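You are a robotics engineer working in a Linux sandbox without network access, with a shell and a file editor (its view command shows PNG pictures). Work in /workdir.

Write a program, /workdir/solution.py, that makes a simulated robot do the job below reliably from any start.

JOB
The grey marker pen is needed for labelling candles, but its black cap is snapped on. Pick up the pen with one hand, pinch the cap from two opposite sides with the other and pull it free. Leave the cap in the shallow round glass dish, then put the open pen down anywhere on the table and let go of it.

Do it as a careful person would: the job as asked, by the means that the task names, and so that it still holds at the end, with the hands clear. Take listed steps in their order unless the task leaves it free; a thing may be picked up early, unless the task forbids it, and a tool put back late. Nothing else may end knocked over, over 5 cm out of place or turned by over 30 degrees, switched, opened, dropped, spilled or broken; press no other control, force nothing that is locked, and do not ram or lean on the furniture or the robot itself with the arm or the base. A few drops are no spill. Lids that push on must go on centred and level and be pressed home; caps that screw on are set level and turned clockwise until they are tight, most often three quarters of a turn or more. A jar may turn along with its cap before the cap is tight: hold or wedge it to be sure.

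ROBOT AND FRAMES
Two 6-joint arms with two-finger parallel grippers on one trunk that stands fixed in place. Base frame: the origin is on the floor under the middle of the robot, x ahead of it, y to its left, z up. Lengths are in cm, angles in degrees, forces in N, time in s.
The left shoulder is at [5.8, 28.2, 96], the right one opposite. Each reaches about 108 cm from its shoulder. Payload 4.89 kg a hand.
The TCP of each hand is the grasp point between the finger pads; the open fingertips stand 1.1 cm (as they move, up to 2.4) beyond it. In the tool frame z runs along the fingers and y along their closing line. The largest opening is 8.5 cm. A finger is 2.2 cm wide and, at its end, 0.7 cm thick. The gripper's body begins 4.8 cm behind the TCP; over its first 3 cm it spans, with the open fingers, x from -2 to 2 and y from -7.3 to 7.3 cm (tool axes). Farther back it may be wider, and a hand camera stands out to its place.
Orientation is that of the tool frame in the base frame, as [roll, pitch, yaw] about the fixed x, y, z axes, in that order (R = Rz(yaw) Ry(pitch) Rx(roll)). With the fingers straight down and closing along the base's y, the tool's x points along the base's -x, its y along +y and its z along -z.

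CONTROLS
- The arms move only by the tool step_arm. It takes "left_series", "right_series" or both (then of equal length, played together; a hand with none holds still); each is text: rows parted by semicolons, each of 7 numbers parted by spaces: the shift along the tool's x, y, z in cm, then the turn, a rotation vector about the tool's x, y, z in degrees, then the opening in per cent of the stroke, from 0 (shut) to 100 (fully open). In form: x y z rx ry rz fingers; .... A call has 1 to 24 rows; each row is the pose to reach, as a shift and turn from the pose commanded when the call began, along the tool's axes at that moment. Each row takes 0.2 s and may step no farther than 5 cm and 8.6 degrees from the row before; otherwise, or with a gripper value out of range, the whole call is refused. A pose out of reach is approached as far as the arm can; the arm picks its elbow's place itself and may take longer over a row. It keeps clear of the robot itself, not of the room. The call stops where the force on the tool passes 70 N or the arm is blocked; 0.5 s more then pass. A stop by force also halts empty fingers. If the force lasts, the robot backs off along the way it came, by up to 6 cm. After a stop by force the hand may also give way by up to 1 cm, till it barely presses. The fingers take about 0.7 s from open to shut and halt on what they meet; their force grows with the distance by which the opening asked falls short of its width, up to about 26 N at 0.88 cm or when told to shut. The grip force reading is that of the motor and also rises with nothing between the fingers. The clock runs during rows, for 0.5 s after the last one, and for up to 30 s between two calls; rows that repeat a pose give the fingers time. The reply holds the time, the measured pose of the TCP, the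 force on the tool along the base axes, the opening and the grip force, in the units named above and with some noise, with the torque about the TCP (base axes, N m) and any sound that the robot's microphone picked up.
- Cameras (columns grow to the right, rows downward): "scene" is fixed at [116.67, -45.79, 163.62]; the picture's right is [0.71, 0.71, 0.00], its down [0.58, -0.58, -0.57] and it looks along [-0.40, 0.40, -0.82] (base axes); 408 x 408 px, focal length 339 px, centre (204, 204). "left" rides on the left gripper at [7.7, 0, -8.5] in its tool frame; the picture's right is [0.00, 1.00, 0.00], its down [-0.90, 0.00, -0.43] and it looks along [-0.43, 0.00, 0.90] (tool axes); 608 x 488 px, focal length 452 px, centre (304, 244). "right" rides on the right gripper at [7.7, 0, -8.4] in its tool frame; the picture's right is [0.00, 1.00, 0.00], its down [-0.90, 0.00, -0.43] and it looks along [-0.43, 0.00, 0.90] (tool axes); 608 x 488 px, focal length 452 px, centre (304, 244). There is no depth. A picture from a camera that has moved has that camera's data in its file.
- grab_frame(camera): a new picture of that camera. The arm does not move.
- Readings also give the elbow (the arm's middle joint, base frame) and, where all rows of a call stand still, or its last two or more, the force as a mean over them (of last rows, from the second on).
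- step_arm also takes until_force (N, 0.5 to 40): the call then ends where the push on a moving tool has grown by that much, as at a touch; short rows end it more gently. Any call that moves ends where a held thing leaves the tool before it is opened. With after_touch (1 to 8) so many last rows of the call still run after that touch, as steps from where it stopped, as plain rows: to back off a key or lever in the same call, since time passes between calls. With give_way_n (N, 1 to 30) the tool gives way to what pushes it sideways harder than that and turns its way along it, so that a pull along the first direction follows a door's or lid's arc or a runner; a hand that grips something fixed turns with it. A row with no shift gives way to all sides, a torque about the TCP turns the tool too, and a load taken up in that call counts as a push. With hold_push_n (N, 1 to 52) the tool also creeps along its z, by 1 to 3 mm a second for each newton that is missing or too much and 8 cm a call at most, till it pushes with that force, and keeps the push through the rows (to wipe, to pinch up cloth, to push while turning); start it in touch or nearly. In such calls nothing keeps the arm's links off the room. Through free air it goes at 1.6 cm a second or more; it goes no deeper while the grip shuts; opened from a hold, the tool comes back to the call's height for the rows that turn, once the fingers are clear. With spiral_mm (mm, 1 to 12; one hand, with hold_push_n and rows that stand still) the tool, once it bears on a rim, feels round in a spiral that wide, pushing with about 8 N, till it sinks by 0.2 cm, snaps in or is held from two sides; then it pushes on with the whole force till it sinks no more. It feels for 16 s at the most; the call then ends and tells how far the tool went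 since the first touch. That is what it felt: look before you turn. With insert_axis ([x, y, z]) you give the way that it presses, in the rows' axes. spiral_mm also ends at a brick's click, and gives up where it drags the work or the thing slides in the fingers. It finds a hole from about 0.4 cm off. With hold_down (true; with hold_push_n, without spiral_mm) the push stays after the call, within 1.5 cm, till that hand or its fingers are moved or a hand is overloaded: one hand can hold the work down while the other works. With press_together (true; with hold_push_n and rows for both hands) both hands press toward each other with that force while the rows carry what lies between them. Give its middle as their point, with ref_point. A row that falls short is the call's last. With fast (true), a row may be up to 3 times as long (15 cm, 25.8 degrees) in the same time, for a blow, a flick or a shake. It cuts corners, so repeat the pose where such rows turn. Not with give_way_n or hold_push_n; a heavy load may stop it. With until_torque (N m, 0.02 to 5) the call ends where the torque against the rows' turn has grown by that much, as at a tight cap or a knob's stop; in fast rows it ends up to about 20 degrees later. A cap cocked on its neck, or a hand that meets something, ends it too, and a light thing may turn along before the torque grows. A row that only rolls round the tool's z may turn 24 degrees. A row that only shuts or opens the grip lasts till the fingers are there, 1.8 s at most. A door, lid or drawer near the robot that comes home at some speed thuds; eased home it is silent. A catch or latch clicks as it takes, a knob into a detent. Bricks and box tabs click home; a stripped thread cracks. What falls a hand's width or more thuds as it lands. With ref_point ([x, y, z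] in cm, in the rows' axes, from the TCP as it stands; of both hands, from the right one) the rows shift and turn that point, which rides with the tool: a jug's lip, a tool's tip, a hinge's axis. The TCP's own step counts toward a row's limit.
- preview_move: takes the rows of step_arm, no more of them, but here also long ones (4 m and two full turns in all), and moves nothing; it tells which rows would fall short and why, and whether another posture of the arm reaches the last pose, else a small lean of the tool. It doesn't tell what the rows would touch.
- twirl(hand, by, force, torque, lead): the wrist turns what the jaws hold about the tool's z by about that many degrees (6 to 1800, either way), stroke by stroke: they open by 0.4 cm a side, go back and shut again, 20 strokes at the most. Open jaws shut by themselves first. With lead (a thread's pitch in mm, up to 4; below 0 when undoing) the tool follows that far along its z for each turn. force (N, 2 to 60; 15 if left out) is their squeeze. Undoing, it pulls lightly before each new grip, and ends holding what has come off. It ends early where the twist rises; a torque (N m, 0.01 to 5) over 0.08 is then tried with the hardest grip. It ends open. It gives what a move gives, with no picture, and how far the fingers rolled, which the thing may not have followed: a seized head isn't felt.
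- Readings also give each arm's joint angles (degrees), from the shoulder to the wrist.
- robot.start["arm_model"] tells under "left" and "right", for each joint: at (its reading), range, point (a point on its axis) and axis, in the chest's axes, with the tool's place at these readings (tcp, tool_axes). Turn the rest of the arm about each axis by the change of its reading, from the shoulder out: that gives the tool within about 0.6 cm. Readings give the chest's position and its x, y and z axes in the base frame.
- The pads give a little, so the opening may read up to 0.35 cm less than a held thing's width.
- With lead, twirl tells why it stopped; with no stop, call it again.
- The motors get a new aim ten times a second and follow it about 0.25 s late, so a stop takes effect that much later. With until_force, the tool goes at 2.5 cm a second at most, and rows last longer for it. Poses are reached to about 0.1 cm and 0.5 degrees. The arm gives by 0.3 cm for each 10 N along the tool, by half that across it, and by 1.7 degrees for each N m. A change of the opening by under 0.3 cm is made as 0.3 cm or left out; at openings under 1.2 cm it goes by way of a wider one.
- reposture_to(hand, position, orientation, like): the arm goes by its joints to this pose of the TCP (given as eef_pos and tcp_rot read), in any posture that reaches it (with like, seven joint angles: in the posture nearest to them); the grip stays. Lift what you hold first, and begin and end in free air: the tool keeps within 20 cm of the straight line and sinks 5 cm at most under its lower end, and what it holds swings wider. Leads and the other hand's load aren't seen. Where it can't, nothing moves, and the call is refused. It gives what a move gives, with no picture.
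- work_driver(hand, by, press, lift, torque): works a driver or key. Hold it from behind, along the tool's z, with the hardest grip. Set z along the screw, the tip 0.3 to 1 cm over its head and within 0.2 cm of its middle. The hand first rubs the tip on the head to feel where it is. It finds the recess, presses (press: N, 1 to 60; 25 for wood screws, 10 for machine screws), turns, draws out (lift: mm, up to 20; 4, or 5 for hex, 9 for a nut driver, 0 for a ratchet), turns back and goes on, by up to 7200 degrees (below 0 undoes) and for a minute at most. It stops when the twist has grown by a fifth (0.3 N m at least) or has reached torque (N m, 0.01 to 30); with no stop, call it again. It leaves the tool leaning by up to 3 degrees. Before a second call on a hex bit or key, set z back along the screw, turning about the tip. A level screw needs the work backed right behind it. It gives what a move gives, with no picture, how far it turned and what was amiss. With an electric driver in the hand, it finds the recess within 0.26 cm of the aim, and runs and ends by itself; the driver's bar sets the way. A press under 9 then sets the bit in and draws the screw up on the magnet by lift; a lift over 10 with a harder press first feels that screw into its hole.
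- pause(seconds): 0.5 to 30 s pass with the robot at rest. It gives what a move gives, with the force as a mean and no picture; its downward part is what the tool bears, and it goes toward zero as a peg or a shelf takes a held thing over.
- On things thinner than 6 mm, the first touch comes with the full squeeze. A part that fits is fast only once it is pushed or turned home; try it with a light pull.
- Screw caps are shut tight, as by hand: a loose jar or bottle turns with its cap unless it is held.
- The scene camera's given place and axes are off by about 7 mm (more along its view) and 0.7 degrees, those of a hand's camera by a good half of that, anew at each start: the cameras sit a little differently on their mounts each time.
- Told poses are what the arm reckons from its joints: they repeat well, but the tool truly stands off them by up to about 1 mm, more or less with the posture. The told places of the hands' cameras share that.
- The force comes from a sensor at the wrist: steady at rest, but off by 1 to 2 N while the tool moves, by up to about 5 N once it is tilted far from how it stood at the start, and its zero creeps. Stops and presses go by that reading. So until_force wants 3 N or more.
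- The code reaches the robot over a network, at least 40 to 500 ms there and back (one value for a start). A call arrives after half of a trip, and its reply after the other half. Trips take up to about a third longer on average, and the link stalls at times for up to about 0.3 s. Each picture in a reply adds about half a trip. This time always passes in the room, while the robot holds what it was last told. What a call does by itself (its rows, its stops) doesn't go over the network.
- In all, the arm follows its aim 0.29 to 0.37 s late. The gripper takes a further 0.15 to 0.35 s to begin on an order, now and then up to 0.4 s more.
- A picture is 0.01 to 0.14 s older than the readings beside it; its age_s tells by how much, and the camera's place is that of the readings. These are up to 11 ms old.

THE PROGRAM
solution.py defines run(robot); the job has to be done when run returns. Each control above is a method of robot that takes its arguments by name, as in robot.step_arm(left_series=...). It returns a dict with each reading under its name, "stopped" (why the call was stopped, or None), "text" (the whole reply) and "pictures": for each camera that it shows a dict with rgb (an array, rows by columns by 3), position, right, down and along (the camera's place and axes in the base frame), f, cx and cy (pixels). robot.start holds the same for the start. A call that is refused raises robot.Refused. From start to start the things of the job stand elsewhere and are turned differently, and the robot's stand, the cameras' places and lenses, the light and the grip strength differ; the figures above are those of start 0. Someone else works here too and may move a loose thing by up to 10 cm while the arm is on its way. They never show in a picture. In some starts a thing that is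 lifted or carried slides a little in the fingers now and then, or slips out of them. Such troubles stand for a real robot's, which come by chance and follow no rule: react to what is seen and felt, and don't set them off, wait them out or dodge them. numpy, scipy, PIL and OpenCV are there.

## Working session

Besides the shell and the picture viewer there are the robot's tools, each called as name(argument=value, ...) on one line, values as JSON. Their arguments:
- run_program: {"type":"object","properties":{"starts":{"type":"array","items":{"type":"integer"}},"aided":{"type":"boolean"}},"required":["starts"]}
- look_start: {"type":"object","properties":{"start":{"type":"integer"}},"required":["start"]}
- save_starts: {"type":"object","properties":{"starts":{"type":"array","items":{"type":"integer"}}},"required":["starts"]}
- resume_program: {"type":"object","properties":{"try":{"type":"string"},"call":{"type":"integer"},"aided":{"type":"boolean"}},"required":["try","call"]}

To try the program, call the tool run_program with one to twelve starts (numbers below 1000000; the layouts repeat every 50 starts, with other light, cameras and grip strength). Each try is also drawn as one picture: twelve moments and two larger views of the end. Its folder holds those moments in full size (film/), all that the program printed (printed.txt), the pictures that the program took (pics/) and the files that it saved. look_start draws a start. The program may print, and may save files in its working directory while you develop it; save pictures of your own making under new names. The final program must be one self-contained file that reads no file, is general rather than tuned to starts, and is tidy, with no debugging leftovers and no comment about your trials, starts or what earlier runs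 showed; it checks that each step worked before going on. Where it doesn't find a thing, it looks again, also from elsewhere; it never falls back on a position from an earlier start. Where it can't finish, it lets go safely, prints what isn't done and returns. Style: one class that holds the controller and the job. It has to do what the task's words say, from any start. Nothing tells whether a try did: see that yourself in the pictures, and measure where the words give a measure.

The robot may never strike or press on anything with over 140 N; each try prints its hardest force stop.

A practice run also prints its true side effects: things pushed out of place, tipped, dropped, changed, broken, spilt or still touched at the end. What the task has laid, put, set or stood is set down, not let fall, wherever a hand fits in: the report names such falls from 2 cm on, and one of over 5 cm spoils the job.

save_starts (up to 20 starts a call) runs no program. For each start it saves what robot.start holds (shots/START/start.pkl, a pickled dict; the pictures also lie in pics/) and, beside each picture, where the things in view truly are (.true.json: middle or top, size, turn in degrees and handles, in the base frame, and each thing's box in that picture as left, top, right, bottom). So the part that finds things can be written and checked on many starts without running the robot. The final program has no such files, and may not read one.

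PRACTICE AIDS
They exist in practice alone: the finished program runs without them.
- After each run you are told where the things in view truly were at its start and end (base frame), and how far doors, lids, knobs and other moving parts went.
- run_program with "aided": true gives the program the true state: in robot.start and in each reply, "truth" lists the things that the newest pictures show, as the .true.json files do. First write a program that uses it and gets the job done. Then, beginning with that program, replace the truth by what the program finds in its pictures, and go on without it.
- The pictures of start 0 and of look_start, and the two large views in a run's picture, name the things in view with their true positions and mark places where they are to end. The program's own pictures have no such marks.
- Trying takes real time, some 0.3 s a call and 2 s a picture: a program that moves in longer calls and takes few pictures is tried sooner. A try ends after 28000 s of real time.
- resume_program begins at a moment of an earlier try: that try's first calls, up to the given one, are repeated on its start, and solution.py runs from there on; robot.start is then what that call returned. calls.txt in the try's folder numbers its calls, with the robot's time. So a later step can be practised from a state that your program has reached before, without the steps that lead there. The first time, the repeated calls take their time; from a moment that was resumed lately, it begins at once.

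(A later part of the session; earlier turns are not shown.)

```bash
cd /workdir; cat dev/p1.py
```

```text
"""Uncap the marker pen, leave its cap in the glass dish and lay the open pen on the table.

Lengths are in cm, angles in degrees, places in the base frame.
"""
import contextlib
import itertools
from collections import Counter, namedtuple
from types import SimpleNamespace

import cv2
import numpy as np
from scipy import ndimage
from scipy.optimize import least_squares
from scipy.spatial import cKDTree
from scipy.spatial.transform import Rotation

UP = np.array([0.0, 0.0, 1.0])
OTHER = {"left": "right", "right": "left"}
CHANCE = np.random.default_rng(0)

# The pen and its parts, as stretches of its axis. That runs from the middle of the seated cap to the
# rear end. HUNG is the open pen with its cap hanging loosely on the nib.
CAP, BARREL, PEN, HUNG = (-1.85, 1.85), (-0.45, 12.05), (-1.85, 12.05), (-2.1, 12.05)
NAMES = {CAP: "the cap", BARREL: "the open pen", PEN: "the pen", HUNG: "the pen"}
PEN_RADIUS = 0.55
NECK = 0.9          # where the nib comes out of the neck
# The dish: the radii of its flat bottom and its rim, and their heights over the table.
DISH_RADII, DISH_HEIGHTS = (2.9, 4.22), (0.3, 1.25)
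HEIGHTS = np.arange(0.5, 14, 0.6)   # how high over the table a part of the pen may lie
WICK = 16.5         # any tall vessel is taken to hold a wick this high, for the cameras may miss one

# The arm's links, the joints that move, and the hand camera's place and axes in the tool frame.
UPPER_ARM, FOREARM, WRIST_OFFSET, WRIST, TOOL = 42.5, 39.2, 13.4, 10.0, 24.2
JOINTS = [0, 1, 3, 4, 5, 6]
STROKE = 8.5
CAMERA_AT = np.array([7.68, 0.0, -8.46])
CAMERA_AXES = Rotation.from_euler("zy", [90, -25.49], degrees=True).as_matrix()

# Postures with the hand high over the table: at rest, and two arcs along which the base joint
# sweeps the camera by the given step while the arm alternates between two postures.
REST = np.array([-20.0, 10, 80, 92, 90, 0])
ARCS = ((5.0, (25, 51, 77, 90, 0), (32, 39, 72, 90, 0)), (-3.7, (28, 60, 119, 90, 168), (35, 50, 116, 90, 168)))

# The mapped part of the room, and the size of the map's cells.
MAP_LOW, MAP_HIGH, CELL = np.array([55.0, -75, 70]), np.array([140.0, 65, 112]), 0.5

# A grip: its spot on the pen's axis, the way along the axis that the fingers slant toward and the camera
# is on, that slant from the upright, how far the fingertips pass the axis, and whether they close along it.
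Grip = namedtuple("Grip", "spot inward lean depth endwise", defaults=[False])
TIP_GRIP = Grip(-0.45, 1, 0, 0.9)
MIDDLE_GRIP = Grip(6.6, 1, 0, 0.7)
REAR_GRIP = Grip(10.6, -1, 0, 0.9)
CAP_GRIP = Grip(-0.25, 1, 50, 0.2)      # slanted, so that the hand reaches far forward with the cap
END_GRIP = Grip(10.4, -1, 95, 0)        # from behind, so that the pen lengthens the fingers
# Grips that serve only to move a part away from an awkward place.
CAP_SHIFTS = [Grip(0, inward, 20, 0.7, endwise) for inward in (1, -1) for endwise in (False, True)]
PEN_SHIFTS = [Grip(spot, inward, 20, 0.6) for inward in (1, -1) for spot in (3, 6.6, 10.6)]

BLOCKED = 100.0     # a plan that costs this much would touch something or is out of reach
EASY = 14.0         # one that costs less leaves room to spare
PATIENCE = 120      # how many actions are tried; a survey counts as eight more
OPEN = 3.2          # the opening with which a hand goes round a held pen
PLAY = 1.3          # how much wider than a lying part it opens
STANDOFF = 6.0      # how far from its goal a hand starts to close in
NEAR, FAR = 11, 32  # how far the fingertips stay from a thing for a close look and for a wide one
PULL = 4.5          # how far the cap is pulled
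SURE = 0.62         # the least score at which a lying part counts as found
LIKELY = 0.45       # the score that will do for a part that shows just where it was expected
SAFE_SLOPE = 21.0   # the pen may point down this steeply and keep a loose cap


# ---------------------------------------------------------------------------------------------
# Geometry

def dot(a, b):
    return np.einsum("...k,...k", a, b)


def length(v):
    return np.sqrt(dot(v, v))


def unit(v):
    return v / length(v)[..., None]


def apply(axes, v):
    return (axes @ v[..., None])[..., 0]


def heading(yaw, dip):
    """The direction with this compass angle that points `dip` below the horizon."""
    yaw, dip = np.broadcast_arrays(np.radians(yaw), np.radians(dip))
    return np.stack([np.cos(yaw) * np.cos(dip), np.sin(yaw) * np.cos(dip), -np.sin(dip)], -1)


def yaw_dip(direction):
    x, y, z = np.moveaxis(direction, -1, 0)
    return np.degrees(np.arctan2(y, x)), np.degrees(np.arctan2(-z, np.hypot(x, y)))


def turned(order, *angles):
    """Rotation matrices from turns about the named axes, each taken in the frame left by the last."""
    angles = np.stack(np.broadcast_arrays(*angles), -1)
    flat = Rotation.from_euler(order, angles.reshape(-1, len(order)), degrees=True).as_matrix()
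    return flat.reshape(angles.shape[:-1] + (3, 3))


def lattice(low, high, step):
    return np.stack(np.meshgrid(*[np.arange(a, b, step) for a, b in zip(low, high)], indexing="ij"), -1)


def climb(score, start, spread, rounds=12, count=300):
    """Maximise a vectorised score by the cross-entropy method; gives the best point and its score."""
    best = mean = np.array(start, float)
    scatter = np.diag(np.square(spread))
    for _ in range(rounds):
        trials = CHANCE.multivariate_normal(mean, scatter, count)
        trials[0] = best
        scores = score(trials)
        elite = trials[np.argsort(-scores)[:count // 10]]
        offsets = elite - mean
        best, mean = elite[0], elite.mean(0)
        scatter = 0.85 * offsets.T @ offsets / len(elite) + 0.15 * scatter
    return best, scores.max()


# ---------------------------------------------------------------------------------------------
# Kinematics and the robot's shape

def forward(arm, q):
    """The TCP, the tool's axes, and the elbow and the three wrist joints at joint angles q."""
    bearing = heading(arm.side * q[..., 0], 0)
    across = np.cross(UP, bearing)
    q = np.radians(q)[..., None]

    def link(angle):
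        return bearing * np.sin(angle) + UP * np.cos(angle)

    bend = q[..., 1, :] + q[..., 2, :]
    neck = link(bend - q[..., 3, :] + np.pi / 2)
    elbow = arm.base + UPPER_ARM * link(q[..., 1, :])
    wrist1 = elbow + FOREARM * link(bend)
    wrist2 = wrist1 + arm.side * WRIST_OFFSET * across
    wrist3 = wrist2 + WRIST * neck
    z = np.sin(q[..., 4, :]) * np.cross(across, neck) + arm.side * np.cos(q[..., 4, :]) * across
    x = -np.cos(q[..., 5, :]) * neck - arm.side * np.sin(q[..., 5, :]) * np.cross(z, neck)
    return wrist3 + TOOL * z, np.stack([x, np.cross(z, x), z], -1), (elbow, wrist1, wrist2, wrist3)


def inverse(arm, tcp, axes):
    """The joint angles (elbow up) for a pose, and how much farther the arm could stretch."""
    x, z = axes[..., 0], axes[..., 2]
    wrist3 = tcp - TOOL * z - arm.base
    swing = np.arcsin(np.clip(arm.side * WRIST_OFFSET / length(wrist3[..., :2]), -1, 1))
    yaw = np.arctan2(wrist3[..., 1], wrist3[..., 0]) - swing
    bearing = heading(np.degrees(yaw), 0)
    across = np.cross(UP, bearing)
    neck = unit(np.cross(z, across))
    out, up = dot(wrist3 - WRIST * neck, bearing), (wrist3 - WRIST * neck)[..., 2]
    span = np.hypot(out, up)
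    elbow = np.arccos(np.clip((span ** 2 - UPPER_ARM ** 2 - FOREARM ** 2) / (2 * UPPER_ARM * FOREARM), -1, 1))
    shoulder = np.arctan2(out, up) - np.arctan2(FOREARM * np.sin(elbow), UPPER_ARM + FOREARM * np.cos(elbow))
    pitch = shoulder + elbow + np.pi / 2 - np.arctan2(dot(neck, bearing), neck[..., 2])
    sway = np.arccos(np.clip(arm.side * dot(z, across), -1, 1))
    roll = np.arctan2(-arm.side * dot(x, np.cross(z, neck)), -dot(x, neck))
    q = np.degrees(np.stack([arm.side * yaw, shoulder, elbow, pitch, sway, roll], -1))
    return q, UPPER_ARM + FOREARM - span


def fingertip(width):
    """How far the fingertips stand beyond the TCP at this opening."""
    return np.sqrt(5.7 ** 2 - (width / 2 - 0.55) ** 2) - 3.26


def tool_shape(width, load):
    """Balls that cover a hand and its load: x, y, z in the tool frame, radius, and the room wished."""
    y, z = width / 2, fingertip(width)
    finger = [(x, y + 0.35, z - back, 0.4, 0.5) for x in (-0.7, 0.7) for back in (0.4, 1.4, 2.4)]
    finger += [(0, y + 0.95, z - 3.0, 1.1, 0.7), (0, y + 1.6, z - 4.8, 1.6, 1.0),
               (0, y / 2 + 1.0, z / 2 - 6.1, 2.1, 1.0), (0, 0.7 * y + 3.7, 1.3 * z - 7.8, 1.5, 1.0),
               (0, 0.15 * y + 5.5, 1.8 * z - 10.6, 1.5, 1.2)]
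    body = [(0, 0, -back, 4.2, 1.5) for back in (10, 13.5, 17, 20.5, 23.5, 26.2)]
    body += [(-3.2, 0, -9.7, 2.9, 1.5), (4.8, 0, -11, 2.4, 1.5), (8.3, 1, -9.7, 2.5, 1.5), (8.3, -1, -9.7, 2.5, 1.5)]
    if load:
        first, last = load.span[0] + 0.4, load.span[1] - 0.4
        steps = np.linspace(first, last, 2 + int((last - first) / 1.3))
        body += [(*(load.at + t * load.axis), PEN_RADIUS, 0.8) for t in steps]
    return np.concatenate([finger, np.multiply(finger, [1, -1, 1, 1, 1]), body])


def robot_shape(arm, q, width, load):
    """Balls that cover an arm, its hand and its load: centres, radii and the room wished."""
    tcp, axes, (elbow, wrist1, wrist2, wrist3) = forward(arm, q)
    balls = tool_shape(width, load)
    fore, across = unit(wrist1 - elbow), unit(wrist2 - wrist1)
    links = [(wrist1 - back * fore, 4.1) for back in (13, 17, 21, 25, 29)]
    links += [(wrist1 - back * fore - 0.5 * across, 6.1) for back in (-2.3, 2.1, 6.5)]
    links += [(wrist1 + out * across, 4.2) for out in (6, 9.5)]
    links += [(wrist2 + t * (wrist3 - wrist2), 4.2) for t in (-0.1, 0.3, 0.65)]
    links += [(elbow + t * (arm.base - elbow) + out * across, radius)
              for t, out, radius in ((0, 1, 7), (0, 14.5, 9.5), (0.25, 14, 7.5), (0.5, 14, 7.5))]
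    centres, radii = zip(*links)
    centres = np.concatenate([tcp[..., None, :] + balls[:, :3] @ np.swapaxes(axes, -1, -2), np.stack(centres, -2)], -2)
    return centres, np.r_[balls[:, 3], radii], np.r_[balls[:, 4], [1.5] * len(links)]


def clearance(points, slack, shape):
    """How far the points are from the nearest ball of a shape; `slack` is taken off the squared distances."""
    points, slack, gaps = np.moveaxis(points, -1, 0).astype(np.float32, "C"), np.float32(slack), np.inf
    for centre, radius in zip(np.float32(np.moveaxis(shape[0], (-2, -1), (0, 1))[..., None]), np.float32(shape[1])):
        squares = sum((a - b) ** 2 for a, b in zip(points, centre))
        gaps = np.minimum(gaps, np.sqrt(np.maximum(squares - slack, 0)) - radius)
    return gaps


def girth(grip):
    """The width of what lies between the fingers."""
    return CAP[1] - CAP[0] if grip.endwise else 2 * PEN_RADIUS


def grip_pose(pen, grip, tilt):
    """The pose for a grip on the pen, the hand tilted about the pen's axis from straight above."""
    axis = heading(pen[..., 3], pen[..., 4])
    yaw, dip = yaw_dip(axis * grip.inward)
    axes = turned("ZY", yaw + 90 * grip.endwise, dip) @ turned("XY", 180 + tilt, grip.lean)
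    back = np.asarray(fingertip(girth(grip)) - grip.depth)
    return pen[..., :3] + axis * np.asarray(grip.spot)[..., None] - back[..., None] * axes[..., 2], axes


def carry_pose(load, pen, roll):
    """The pose of the hand that brings its load to this pose; at roll 0 the hand is above it."""
    side = unit(np.cross([0, 0, 1] if load.grip.endwise else [-1, 0, 1], load.axis))
    axes = turned("ZYX", pen[..., 3], pen[..., 4], 180 + roll) @ np.array([load.axis, side, np.cross(load.axis, side)])
    return pen[..., :3] - apply(axes, load.at), axes


def as_load(pen, span, grip, tcp, axes):
    """That part of the pen as the load of a hand at this pose."""
    return SimpleNamespace(at=(pen[:3] - tcp) @ axes, axis=heading(*pen[3:]) @ axes, span=span, grip=grip)


def stretch(pen, span):
    """Points along a part of the pen at this pose (the cap's middle, yaw and dip)."""
    return pen[..., None, :3] + heading(pen[..., 3:4], pen[..., 4:5]) * np.linspace(*span, 15)[:, None]


def departure(pen, other, span):
    """How far apart two poses of a part are, at its worst point."""
    return length(stretch(pen, span) - stretch(other, span)).max()
```

```bash
cd /workdir; sed -n 1,480p dev/p3.py
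```

```text
# ---------------------------------------------------------------------------------------------
# The controller and the job

class Uncapper:
    """Does the job with two arms. An action that fails raises RuntimeError, which says what is amiss.

    The bringer is the hand that takes the cap to the dish: in its fingers if the dish is near enough,
    else hanging on the tip of the pen. The other hand is the helper.
    """

    def __init__(self, robot):
        self.robot, self.reading = robot, robot.start
        chest, models = np.array(robot.start["chest position"]), robot.start["arm_model"]
        self.arms = {hand: SimpleNamespace(side=side, base=chest + models[hand]["point"][0],
                                           limits=np.array(models[hand]["range"])[JOINTS])
                     for hand, side in (("left", -1), ("right", 1))}
        self.opening = dict.fromkeys(OTHER, STROKE)
        self.load = dict.fromkeys(OTHER)
        self.mounts = {hand: np.zeros(6) for hand in OTHER}
        self.table = self.dish = self.points = self.distances = self.bare = self.inland = None
        self.lying, self.misses, self.setbacks = {}, Counter(), []
        self.surveys, self.first_views, self.untouched = 0, [], True
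        self.bringer, self.helper, self.near = "right", "left", True
        self.steps = [("the cap is not pulled off", self.uncap), ("the cap is not in the dish", self.deliver_cap),
                      ("the open pen is not put down", self.put_pen_down)]

    # Readings ----------------------------------------------------------------------------------

    def pose(self, hand):
        axes = Rotation.from_euler("xyz", self.reading[hand + "_tcp_rot"], degrees=True).as_matrix()
        return np.array(self.reading[hand + "_eef_pos"]), axes

    def joints(self, hand):
        return np.array(self.reading[hand + "_joint angles"])[JOINTS]

    def width(self, hand):
        return float(np.clip(self.reading[hand + "_gripper_width"], 0, STROKE))

    def shape(self, hand, load=None):
        return robot_shape(self.arms[hand], self.joints(hand), self.width(hand), load)

    def resting(self, hand):
        return robot_shape(self.arms[hand], REST, STROKE, None)

    def held_pose(self, hand):
        """The pose of the part in this hand: the cap's middle, yaw and dip."""
        (tcp, axes), load = self.pose(hand), self.load[hand]
        return np.r_[tcp + axes @ load.at, yaw_dip(axes @ load.axis)]

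    def hold(self, hand, pen, span, grip):
        """Note that this hand holds that part of the pen, which has the given pose."""
        self.load[hand] = as_load(pen, span, grip, *self.pose(hand))

    def note_lying(self, hand, *spans):
        """Note that these parts of the hand's load now lie under where it was held."""
        x, y, _, yaw, _ = self.held_pose(hand)
        for span in spans:
            self.lying[span] = np.r_[x, y, self.table + PEN_RADIUS, yaw, 0]

    def note_parting(self):
        """Note that the pen, held by both hands, has come apart."""
        if all(load and load.span == PEN for load in self.load.values()):
            for load in self.load.values():
                load.span = CAP if load.grip.spot < CAP[1] else BARREL

    def holder(self, *spans):
        return next((hand for hand, load in self.load.items() if load and load.span in spans), None)

    def holds(self, hand, grip):
        """Whether the hand holds its load with about this grip."""
        now = self.load[hand] and self.load[hand].grip
        return bool(now) and abs(now.spot - grip.spot) < 1.5 and abs(now.lean - grip.lean) < 45

    def look(self, hand, load=None):
        """A view from this hand, in which the arms, and the load if it is given, are masked."""
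        picture = self.robot.grab_frame(camera=hand)["pictures"][hand]
        return make_view(hand, picture, self.mounts[hand], [self.shape(hand, load), self.shape(OTHER[hand])])

    # The room ----------------------------------------------------------------------------------

    def draw_map(self, pen):
        """Turn the edge points, less the dish and the pen, into three maps of distances.

        They tell how far the clutter is, how far the bare table goes on, and how far its edge is.
        """
        halo = np.where(self.points[:, 2] > pen[2] - 0.3, 3.0, 1.7)
        points = self.points[cKDTree(stretch(pen, PEN)).query(self.points)[0] > halo]
        in_dish = (length(points[:, :2] - self.dish[:2]) < DISH_RADII[1] + 0.8) & (points[:, 2] < self.table + 3)
        points[in_dish, 2] = self.table
        cells = ((points - MAP_LOW) / CELL).astype(int)
        size = ((MAP_HIGH - MAP_LOW) / CELL).astype(int)
        tops = np.zeros(size[:2])
        np.maximum.at(tops, tuple(cells[:, :2].T), points[:, 2])
        patches = ndimage.label(ndimage.binary_dilation(tops > 0), np.ones((3, 3)))[0]
        tops[np.bincount(patches.ravel())[patches] < 40] = 0
        vessels = ndimage.binary_fill_holes(ndimage.binary_closing(tops > self.table + 6, np.ones((5, 5))))
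        wicks = ndimage.distance_transform_edt(vessels, sampling=CELL) > 4.1
        wicks &= length(lattice(MAP_LOW[:2], MAP_HIGH[:2], CELL) - stretch(pen, PEN).mean(0)[:2]) > 5
        tops = np.maximum(tops, wicks * (self.table + WICK))
        solid = np.where(tops > self.table + 1, tops, 0)[..., None] > MAP_LOW[2] + CELL * (np.arange(size[2]) + 0.25)
        self.distances = ndimage.distance_transform_edt(~solid, sampling=CELL)
        top = cv2.fillConvexPoly(np.zeros(size[:2], np.uint8), cv2.convexHull(cv2.findNonZero(np.uint8(tops > 0))), 1)
        self.bare = ndimage.distance_transform_edt((top > 0) & (tops == 0), sampling=CELL)
        self.inland = ndimage.distance_transform_edt(top, sampling=CELL)

    @staticmethod
    def read_map(grid, points):
        cells = (points[..., :grid.ndim] - MAP_LOW[:grid.ndim]) / CELL - 0.5
        return ndimage.map_coordinates(grid, np.moveaxis(cells, -1, 0), order=1, mode="nearest")

    def floor(self, points):
        """The height of the table, or of the dish, under these points."""
        radius = length(points[..., :2] - self.dish[:2])
        return self.table + np.interp(radius, [*DISH_RADII, 4.8, 5.2], [*DISH_HEIGHTS, DISH_HEIGHTS[1], 0])

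    def novelty(self, pens, span):
        """A bonus for the match of a part: for lying where the table was bare, and not where a look-alike was."""
        if self.untouched:
            return np.zeros(len(pens))
        points = stretch(pens, span)
        bonus = 0.15 * ((self.read_map(self.bare, points) > 0.5) & (points[..., 2] < self.table + 1.4)).mean(-1)
        if span != PEN:
            views = showing(self.first_views, points.mean((0, 1)), 8)
            bonus -= np.maximum(pen_scores(views, pens[:, :3], heading(*pens[:, 3:].T), span, 0.25) - 0.3, 0)
        return bonus

    def room(self, points):
        """How far the table is bare around these points; a lying part of the pen bounds that too."""
        parts = [stretch(pen, span)[::7, :2] for span, pen in self.lying.items()]
        gaps = [np.maximum(length(points[..., None, :2] - part).min(-1) - 3, 0) for part in parts]
        return np.min([self.read_map(self.bare, points)] + gaps, 0)

    def hazard(self, points):
        """The cost of holding a part at these points: high up, over clutter or near the edge it is easily lost."""
        inland = self.read_map(self.inland, points)
        return 0.15 * (points[..., 2] - self.table) + 4 * np.exp(-self.room(points) / 3) + 14 * np.exp(-inland / 4)

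    def bare_spot(self):
        """A roomy spot of the table, not far from the robot's middle."""
        cells = lattice(MAP_LOW[:2], MAP_HIGH[:2], CELL)
        worth = np.minimum(self.room(cells), 8) - 0.08 * cells[..., 0] - 0.08 * np.abs(cells[..., 1])
        return cells[np.unravel_index(worth.argmax(), worth.shape)]

    # Planning ----------------------------------------------------------------------------------

    def crowding(self, hand, q, width, load, rival=None, landing=False, moving=False, brush=0.0):
        """The cost of postures: it grows as the arm nears the room, the other arm or its limits.

        On landing, the fingertips and the load may come down on the table or the dish. On the move, the
        postures form paths: what may lie between two of them counts too, and a wide berth is wished.
        The fingertips may `brush` that far into the mapped clutter, whose feet the map draws too wide.
        """
        arm = self.arms[hand]
        centres, radii, wishes = robot_shape(arm, q, width, load)
        unseen = (length(np.gradient(centres, axis=-3)) / 2) ** 2 if moving else 0
        gaps = clearance(centres, unseen, rival or self.shape(OTHER[hand], self.load[OTHER[hand]])) - radii - 0.6
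        if self.distances is not None:
            clutter = np.sqrt(np.maximum(self.read_map(self.distances, centres) ** 2 - unseen, 0)) - radii
            heights = centres[..., 2] - self.floor(centres) - radii + 2 * landing * (radii < 1)
            gaps = np.min([gaps, clutter + brush * (radii < 0.5), 1.5 * heights], 0)
        play = np.minimum(q - arm.limits[:, 0], arm.limits[:, 1] - q).min(-1)
        play = np.minimum(play, 55 - np.abs(q[..., 4] - 90))
        room = np.concatenate([gaps / wishes, (play[..., None] - 1)], -1)
        unease = np.exp(-np.maximum(room, 0))
        costs = (unease + 4 * unease ** 5).sum(-1) + 10 * moving * np.exp(-np.maximum(gaps.min(-1), 0) / 2.5)
        return costs + BLOCKED * ((room < 0).any(-1) + np.maximum(-room, 0).sum(-1))

    def pose_cost(self, hand, tcps, axes, width, load, **options):
        """The cost of going to some poses, which lie along the last but one axis of `tcps`."""
        q, slack = inverse(self.arms[hand], tcps, axes)
        costs = self.crowding(hand, q, width, load, **options) + np.exp(-np.maximum(slack, 0))
        costs += BLOCKED * (slack < 0.25) * (1.25 - slack) + BLOCKED * (np.abs(q[..., 5] - q[..., :1, 5]) > 150)
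        return costs.max(-1) + 0.3 * costs.mean(-1) + length(q[..., 0, :] - self.joints(hand)) / 200

    def approach_cost(self, hand, tcp, axes, width, rival, brush=0.0):
        """The cost of closing in on a grip."""
        tcps = tcp[:, None] - axes[:, None, :, 2] * np.array([[0], [2], [STANDOFF]])
        return self.pose_cost(hand, tcps, axes[:, None], width, None, rival=rival, landing=True, brush=brush)

    def settle(self, tcp, axes, width, load):
        """The place straight below or above at which the fingertips or the load touch down."""
        balls = tool_shape(width, load)
        balls = balls[balls[:, 3] < 1]
        centres = tcp[..., None, :] + balls[:, :3] @ np.swapaxes(axes, -1, -2)
        return tcp - UP * (centres[..., 2] - self.floor(centres) - balls[:, 3]).min(-1)[..., None]

    def landing(self, hand, load, pen, roll):
        """The pose that sets the load down from this pose, and the cost of that."""
        tcp, axes = carry_pose(load, pen, roll)
        low = self.settle(tcp, axes, girth(load.grip) + 0.9, load)
        tcps = low[:, None] + UP * np.array([[0], [2], [STANDOFF]])
        middle = low + axes @ (load.at + np.mean(load.span) * load.axis)
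        fall = middle[:, 2] - self.floor(middle) - PEN_RADIUS
        cost = self.pose_cost(hand, tcps, axes[:, None], girth(load.grip) + PLAY, load, landing=True)
        return low, axes, cost + 2 * fall + 25 * np.maximum(fall - 1.4, 0)

    @staticmethod
    def cheapest(cost, starts, spread, what, rounds=22, count=240):
        """The cheapest choice found from these starts, as arrays of one value each."""
        plans = [climb(lambda trials: -cost(*trials.T), start, spread, rounds, count) for start in starts]
        choice, score = max(plans, key=lambda plan: plan[1])
        if -score >= BLOCKED:
            raise RuntimeError("there is no room or reach to " + what)
        return choice[:, None]

    def spilling(self, hand, axes):
        """The cost of pointing the pen down so steeply that a loose cap might slide off."""
        if self.holder(HUNG) != hand:
            return np.zeros(axes.shape[:-2])
        return BLOCKED * np.maximum(-yaw_dip(axes @ self.load[hand].axis)[1] - SAFE_SLOPE, 0)

    def plan_look(self, hand, pen, span, inward, distance):
        """Two poses from which the hand's camera has a free view of a stretch, one from either side."""
        others, radii, _ = self.shape(OTHER[hand])
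        points, sides = stretch(pen, span)[::2], np.array([1, -1])
        offsets = others - points[:, None]
        aim = span[inward < 0] + inward * min(distance / 3, (span[1] - span[0]) / 2)

        def poses(tilt, fan, lean, back, yaw):
            turn = np.stack([0 * yaw] * 3 + [yaw, 0 * yaw], -1)
            grip = Grip(aim, inward, lean[:, None], -back[:, None])
            return grip_pose((pen + turn)[:, None], grip, tilt[:, None] - fan[:, None] * sides)

        def cost(tilt, fan, lean, back, yaw):
            tcps, axes = poses(tilt, fan, lean, back, yaw)
            sights = (tcps + axes @ CAMERA_AT)[:, :, None] - points
            ahead = np.einsum("nvpk,pbk->nvpb", unit(sights), offsets)
            hidden = (dot(offsets, offsets) - ahead ** 2 < (radii + 0.8) ** 2).any(-1)
            lines = points[:, None] + sights[..., None, :] * np.linspace(0.15, 0.7, 8)[:, None]
            hidden |= self.read_map(self.distances, lines).min(-1) < 0.3
            awkward = (tilt / 40) ** 2 + ((fan - 30 + distance / 3) / 7) ** 2 + (yaw / 12) ** 2
            awkward += np.hypot(1, (lean - 35) / 8) + np.hypot(1, (back - distance) / 2)
            total = self.pose_cost(hand, tcps, axes, OPEN, self.load[hand]) + self.spilling(hand, axes).max(-1)
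            return total + 18 * hidden.mean((1, 2)) + awkward

        starts = [(-35, 25, 35, distance, 0), (35, 25, 35, distance, 0), (0, 20, 75, 25, 0)]
        tcps, axes = poses(*self.cheapest(cost, starts, (30, 5, 12, 4, 8), "look closely"))
        return zip(tcps[0], axes[0])

    def plan_grip(self, hand, pen, wish, rival, lying):
        """A grip on a lying or a held part, its pose and its cost. Only the former may differ from the wish."""
        width, freedom = (girth(wish) + PLAY, 1.0) if lying else (OPEN, 0.1)
        brush = 0.9 * (wish in CAP_SHIFTS)
        neighbours = [stretch(other, span) for span, other in self.lying.items() if other is not pen]

        def choice(tilt, spot, lean, depth):
            grip = wish._replace(spot=wish.spot + spot, lean=wish.lean + lean, depth=wish.depth + depth)
            tcp, axes = grip_pose(pen, grip, tilt)
            lowest = np.maximum(self.settle(tcp, axes, girth(wish), None), self.settle(tcp, axes, width, None))
            upward = -grip_pose(pen, grip._replace(lean=0), tilt)[1][..., 2]
            lift = np.maximum(lowest[..., 2] - tcp[..., 2], 0) / np.maximum(upward[..., 2], 0.3)
            return grip, tcp + (lift - np.minimum(lift, 0.35))[..., None] * upward, axes, lift

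        def cost(tilt, spot, lean, depth):
            grip, tcp, axes, lift = choice(tilt, spot, lean, depth)
            overlap = grip.depth * np.cos(np.radians(grip.lean)) + np.abs(np.sin(np.radians(grip.lean))) - lift
            change = (spot / 0.35) ** 2 + (lean / 15) ** 2 + (depth / 0.25) ** 2
            total = self.approach_cost(hand, tcp, axes, width, rival, brush) + (tilt / 40) ** 2 + change / freedom ** 2
            total += sum(25 * np.exp(-np.maximum(length(tcp[:, None] - part).min(-1) - 3, 0)) for part in neighbours)
            return total + 10 * np.exp(-np.maximum(overlap, 0) / 0.2) + BLOCKED * (overlap < 0) * (1 - overlap)

        spread = (25, freedom / 3, 15 * freedom, freedom / 4)
        best = self.cheapest(cost, [(0, 0, 0, 0)], spread, "take hold")
        return *choice(*best[:, 0])[:3], cost(*best)[0]

    def plan_handover(self, giver, grip):
        """The pose in which one hand holds the pen low over bare table for the other's grip."""
        taker, load = OTHER[giver], self.load[giver]

        def cost(x, y, z, yaw, dip, roll, tilt):
            pen = np.stack([x, y, z, yaw, dip], -1)
            (tcp, axes), (other_tcp, other_axes) = carry_pose(load, pen, roll), grip_pose(pen, grip, tilt)
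            q = inverse(self.arms[giver], tcp, axes)[0][:, None]
            other_q = inverse(self.arms[taker], other_tcp, other_axes)[0][:, None]
            rival = robot_shape(self.arms[giver], q, 1.0, None)
            tcps = tcp[:, None] - axes[:, None, :, 2] * np.array([[0], [STANDOFF]])
            total = self.pose_cost(giver, tcps, axes[:, None], OPEN, load,
                                   rival=robot_shape(self.arms[taker], other_q, OPEN, None))
            tcps = other_tcp[:, None] + np.stack([0 * tcp, -STANDOFF * other_axes[..., 2],
                                                  -PULL * grip.inward * heading(yaw, dip)], 1)
            total += self.pose_cost(taker, tcps, other_axes[:, None], OPEN, None, rival=rival)
            total += self.hazard(stretch(pen, (PEN[0] - PULL, PEN[1]))).mean(-1)
            total += 0.25 * (z - self.table - 4 * np.sin(np.radians(dip)))
            return total + (tilt / 20) ** 2 + (dip / 16) ** 2 + BLOCKED * (np.abs(dip) > SAFE_SLOPE - 4)

        starts = [(*self.bare_spot(), self.table + 12, yaw, 0, 0, 0) for yaw in (-135, -45, 45, 135)]
        choice = self.cheapest(cost, starts, (6, 8, 6, 30, 5, 30, 15), "pass the pen")[:, 0]
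        return carry_pose(load, choice[:5], choice[5])

    def plan_laying(self, hand):
        """The pose that lays the hand's load on bare table, as flat as may be and handy for picking it up again."""
        load, now = self.load[hand], self.held_pose(hand)
        picker, grip = next(iter(self.grips(load.span)))

        def pen(x, y, yaw, dip):
            return np.stack([x, y, self.table + PEN_RADIUS + 0 * x, yaw, dip], -1)

        def cost(x, y, yaw, dip, roll):
            flat = pen(x, y, yaw, 0 * dip)
            room = self.room(stretch(flat, load.span)).min(-1)
            again = self.approach_cost(picker, *grip_pose(flat, grip, 0), OPEN, self.resting(OTHER[picker]))
            total = self.landing(hand, load, pen(x, y, yaw, dip), roll)[2] + 0.2 * np.abs(dip) + 4 * np.log1p(again)
            return total + 10 * np.exp(-room / 3) + BLOCKED * (room < 1) + 10 * np.tanh(roll / 30) ** 2

        starts = [(*self.bare_spot(), now[3] + turn, 0, 0) for turn in (-60, 60, 180)]
        x, y, yaw, dip, roll = self.cheapest(cost, starts, (6, 8, 40, 10, 20), "lay " + NAMES[load.span] + " down")
        tcp, axes, _ = self.landing(hand, load, pen(x, y, yaw, dip), roll)
        return tcp[0], axes[0]

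    def plan_placing(self, hand, load):
        """The poses above the dish and in it with which the held cap is set down, and their cost."""
        def cap(x, y, yaw, dip):
            return np.stack([x, y, self.table + 0 * x, yaw, dip], -1)

        def cost(x, y, yaw, dip, roll):
            toppling = heading(yaw, 0) * (CAP[1] * np.sign(dip) * (np.cos(np.radians(dip)) - 1))[:, None]
            out = length((stretch(cap(x, y, yaw, 0 * dip), CAP) + toppling[:, None] - self.dish)[..., :2]).max(-1)
            return self.landing(hand, load, cap(x, y, yaw, dip), roll)[2] + (out - CAP[1]) ** 2 + BLOCKED * (out > 3.4)

        bearing = yaw_dip(self.dish - self.arms[hand].base)[0]
        starts = [(*self.dish[:2], bearing + turn, 15, -0.7 * turn) for turn in (-40, -15, 15, 40)]
        best = self.cheapest(cost, starts, (0.7, 0.7, 12, 12, 15), "set the cap in the dish")
        tcp, axes, _ = self.landing(hand, load, cap(*best[:4]), best[4])
        return [(tcp[0] + STANDOFF * UP, axes[0]), (tcp[0], axes[0])], cost(*best)[0]

    def plan_tipping(self, hand, load):
        """Poses that bring the loose cap low over the dish and tip the pen till it slides off, and their cost."""
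        def poses(x, y, yaw, roll, low, slope, steep, back):
            zero = 0 * x
            heights = np.stack([low + 5, low, zero + 1, zero + 1.1, zero + 1.2], -1)
            slopes = np.stack([zero + SAFE_SLOPE - 2, zero + SAFE_SLOPE + 3, slope, (slope + steep) / 2, steep], -1)
            yaw = yaw[..., None] + 0 * slopes
            tips = np.stack(np.broadcast_arrays(x[..., None], y[..., None], self.table + 0.4 + heights), -1)
            tips -= heading(yaw, 0) * (back[..., None] * [0, 0, 0, 0.4, 1])[..., None]
            pens = np.concatenate([tips + heading(yaw, slopes) * load.span[0], np.stack([yaw + 180, -slopes], -1)], -1)
            return carry_pose(load, pens, roll[..., None])

        def cost(x, y, yaw, roll, low, slope, steep, back):
            landing = np.stack([x, y], -1) - heading(yaw, 0)[:, :2] * 0.8
            out = length(landing - self.dish[:2])
            total = self.pose_cost(hand, *poses(x, y, yaw, roll, low, slope, steep, back), 1.0, load, landing=True)
            total += 1.5 * out ** 2 + back ** 2 + (roll / 15) ** 2 + low / 2
            total += np.exp((slope - 30) / 2.5) + ((steep - 44) / 3) ** 2
            return total + BLOCKED * ((out > 3.2) | (slope < SAFE_SLOPE + 4) | (steep < 35) | (low < 1.2))

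        bearing = yaw_dip(self.dish - self.arms[hand].base)[0]
        starts = [(*self.dish[:2], bearing + turn, 0, 4, 29, 42, 0) for turn in (-20, 0, 20)]
        best = self.cheapest(cost, starts, (1, 1, 10, 10, 2, 3, 3, 0.7), "tip the cap into the dish")
        tcps, axes = poses(*best)
        return list(zip(tcps[0], axes[0])), cost(*best)[0]

    @staticmethod
    def dish_cost(plan, hand, load):
        try:
            return plan(hand, load)[1]
        except RuntimeError:
            return BLOCKED

    def plan_path(self, hand, goal):
        """Joint angles along a curve to the goal that keeps clear of everything."""
        start, load = self.joints(hand), self.load[hand]
        width = max(self.width(hand), self.opening[hand])

        def curve(bends, count):
            t = (1 - np.cos(np.linspace(0, np.pi, count)))[:, None] / 2
            bends = bends[..., None, :]
            return start + t * (goal - start) + 3 * t * (1 - t) * ((1 - t) * bends[..., :6] + t * bends[..., 6:])

        def cost(*bends):
            q = curve(np.stack(bends, -1), 26)
            tcps, axes, _ = forward(self.arms[hand], q)
            costs = self.crowding(hand, q, width, load, moving=True) + self.spilling(hand, axes)
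            strides = length(np.gradient(tcps, axis=1)) + 0.1 * length(np.gradient(q, axis=1))
            covered = np.cumsum(strides, 1)
            blocked = ((costs >= BLOCKED) & (covered > 1.5) & (covered < covered[:, -1:] - 1.5)).any(1)
            if load:
                costs += 0.4 * self.hazard(tcps + axes @ load.at)
            return dot(costs + 0.5, strides) / 30 + BLOCKED * blocked

        bends = np.zeros(12)
        if load or self.crowding(hand, curve(bends, 26), width, load, moving=True).max() > 2.5:
            bends = self.cheapest(cost, [bends], [8, 12, 12, 12, 10, 10] * 2, "move the %s arm" % hand)[:, 0]
        return curve(bends, 400)

    # Moving ------------------------------------------------------------------------------------

    def send(self, hand, tcps, axes, **options):
        """One call of step_arm through these poses."""
        tcp, frame = self.pose(hand)
        turns = Rotation.from_matrix(frame.T @ axes).as_rotvec(degrees=True)
        rows = np.c_[(tcps - tcp) @ frame, turns, np.full(len(tcps), 100 * self.opening[hand] / STROKE)]
        series = "; ".join(" ".join("%.3f" % value for value in row) for row in rows)
        self.reading = self.robot.step_arm(**{hand + "_series": series}, **options)
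        self.check_loads()

    def check_loads(self):
        """Follow what becomes of the loads: the cap pops off, fingers shut on nothing, a loose cap lands."""
        if "pop" in self.reading["text"]:
            self.note_parting()
        for hand, load in self.load.items():
            if load and self.width(hand) < 0.45:
                self.note_lying(hand, *((CAP, BARREL) if load.span == HUNG else (load.span,)))
                self.load[hand] = None
                raise RuntimeError("%s has slipped from the %s hand" % (NAMES[load.span], hand))
            if load and load.span == HUNG and "thud" in self.reading["text"]:
                self.lose_hung_cap(hand)

    def lose_hung_cap(self, hand):
        self.note_lying(hand, CAP)
        self.load[hand].span = BARREL
        raise RuntimeError("the cap has fallen off the nib")

    def follow(self, hand, tcps, axes, step, **options):
        """Play a finely sampled path, easing in and out; gives whether an awaited touch ended it."""
        turns = np.degrees(Rotation.from_matrix(axes[1:] @ np.swapaxes(axes[:-1], 1, 2)).magnitude())
        effort = np.r_[0, np.cumsum(np.maximum(length(np.diff(tcps, axis=0)) / step, turns / 6.5) + 1e-9)]
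        calls = int(effort[-1] / 19) + 1
        share = effort[-1] / calls
        paces = np.r_[0.4, np.ones(int(share)), 0.45, 0.15]
        for call in range(calls):
            rows = np.searchsorted(effort, share * (call + np.cumsum(paces) / paces.sum()) - 1e-6)
            self.send(hand, tcps[rows], axes[rows], **options)
            stopped, leant = self.reading["stopped"], "leant on" in self.reading["text"]
            if stopped and options and not leant:
                return True
            misses = length(tcps - self.pose(hand)[0])
            if stopped or leant or misses[rows[-1]] > 1.5:
                rows = np.searchsorted(effort, effort[misses.argmin()] - np.arange(0.5, 3, 0.5))
                self.send(hand, tcps[rows], axes[rows])
                raise RuntimeError("the %s arm was held up" % hand)
        return False

    def straight(self, hand, tcp, axes=None, step=2.0, **options):
        start, frame = self.pose(hand)
        turn = np.zeros(3) if axes is None else Rotation.from_matrix(frame.T @ axes).as_rotvec()
        t = np.linspace(0, 1, 200)[:, None]
        frames = frame @ Rotation.from_rotvec(t * turn).as_matrix()
        return self.follow(hand, start + t * (tcp - start), frames, step, **options)

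    def shift(self, hand, offset, step=2.0):
        self.straight(hand, self.pose(hand)[0] + offset, None, step)

    def swing(self, hand, q):
        """Move through free air to these joint angles."""
        if length(q - self.joints(hand)) > 1:
            tcps, axes, _ = forward(self.arms[hand], self.plan_path(hand, q))
            self.follow(hand, tcps, axes, 1.6 if self.holder(HUNG) == hand else 3.5)

    def travel(self, hand, tcp, axes):
        self.swing(hand, inverse(self.arms[hand], tcp, axes)[0])

    def make_way(self, hand, goal=None):
        """An empty hand goes to rest; a loaded one waits low over the table, well clear of the other's goal."""
        def cost(*q):
            q = np.stack(q, -1)
            tcp, axes, _ = forward(self.arms[hand], q)
            total = self.crowding(hand, q, OPEN, load) + self.spilling(hand, axes) + self.hazard(tcp + axes @ load.at)
            if goal:
                centres, radii, _ = robot_shape(other, inverse(other, *goal)[0], STROKE, self.load[OTHER[hand]])
                total += self.crowding(hand, q, OPEN, load, rival=(centres, radii + 7, None)) / 10
            return total + length(q - self.joints(hand)) / 50

        load, other = self.load[hand], self.arms[OTHER[hand]]
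        self.swing(hand, self.cheapest(cost, [self.joints(hand)], [10] * 6, "make way")[:, 0] if load else REST)

    def fingers(self, hand, opening):
        self.opening[hand] = opening
        tcp, axes = self.pose(hand)
        self.send(hand, tcp[None], axes[None])

    def let_go(self, hand, away=None):
        """Open a little, so that what was held settles between the fingers, then wider, and leave."""
        self.load[hand] = None
        for opening in self.width(hand) + np.array([0.7, 1.6]):
            self.fingers(hand, opening)
        self.shift(hand, STANDOFF * (-self.pose(hand)[1][:, 2] if away is None else away))

    # Looking -----------------------------------------------------------------------------------
```

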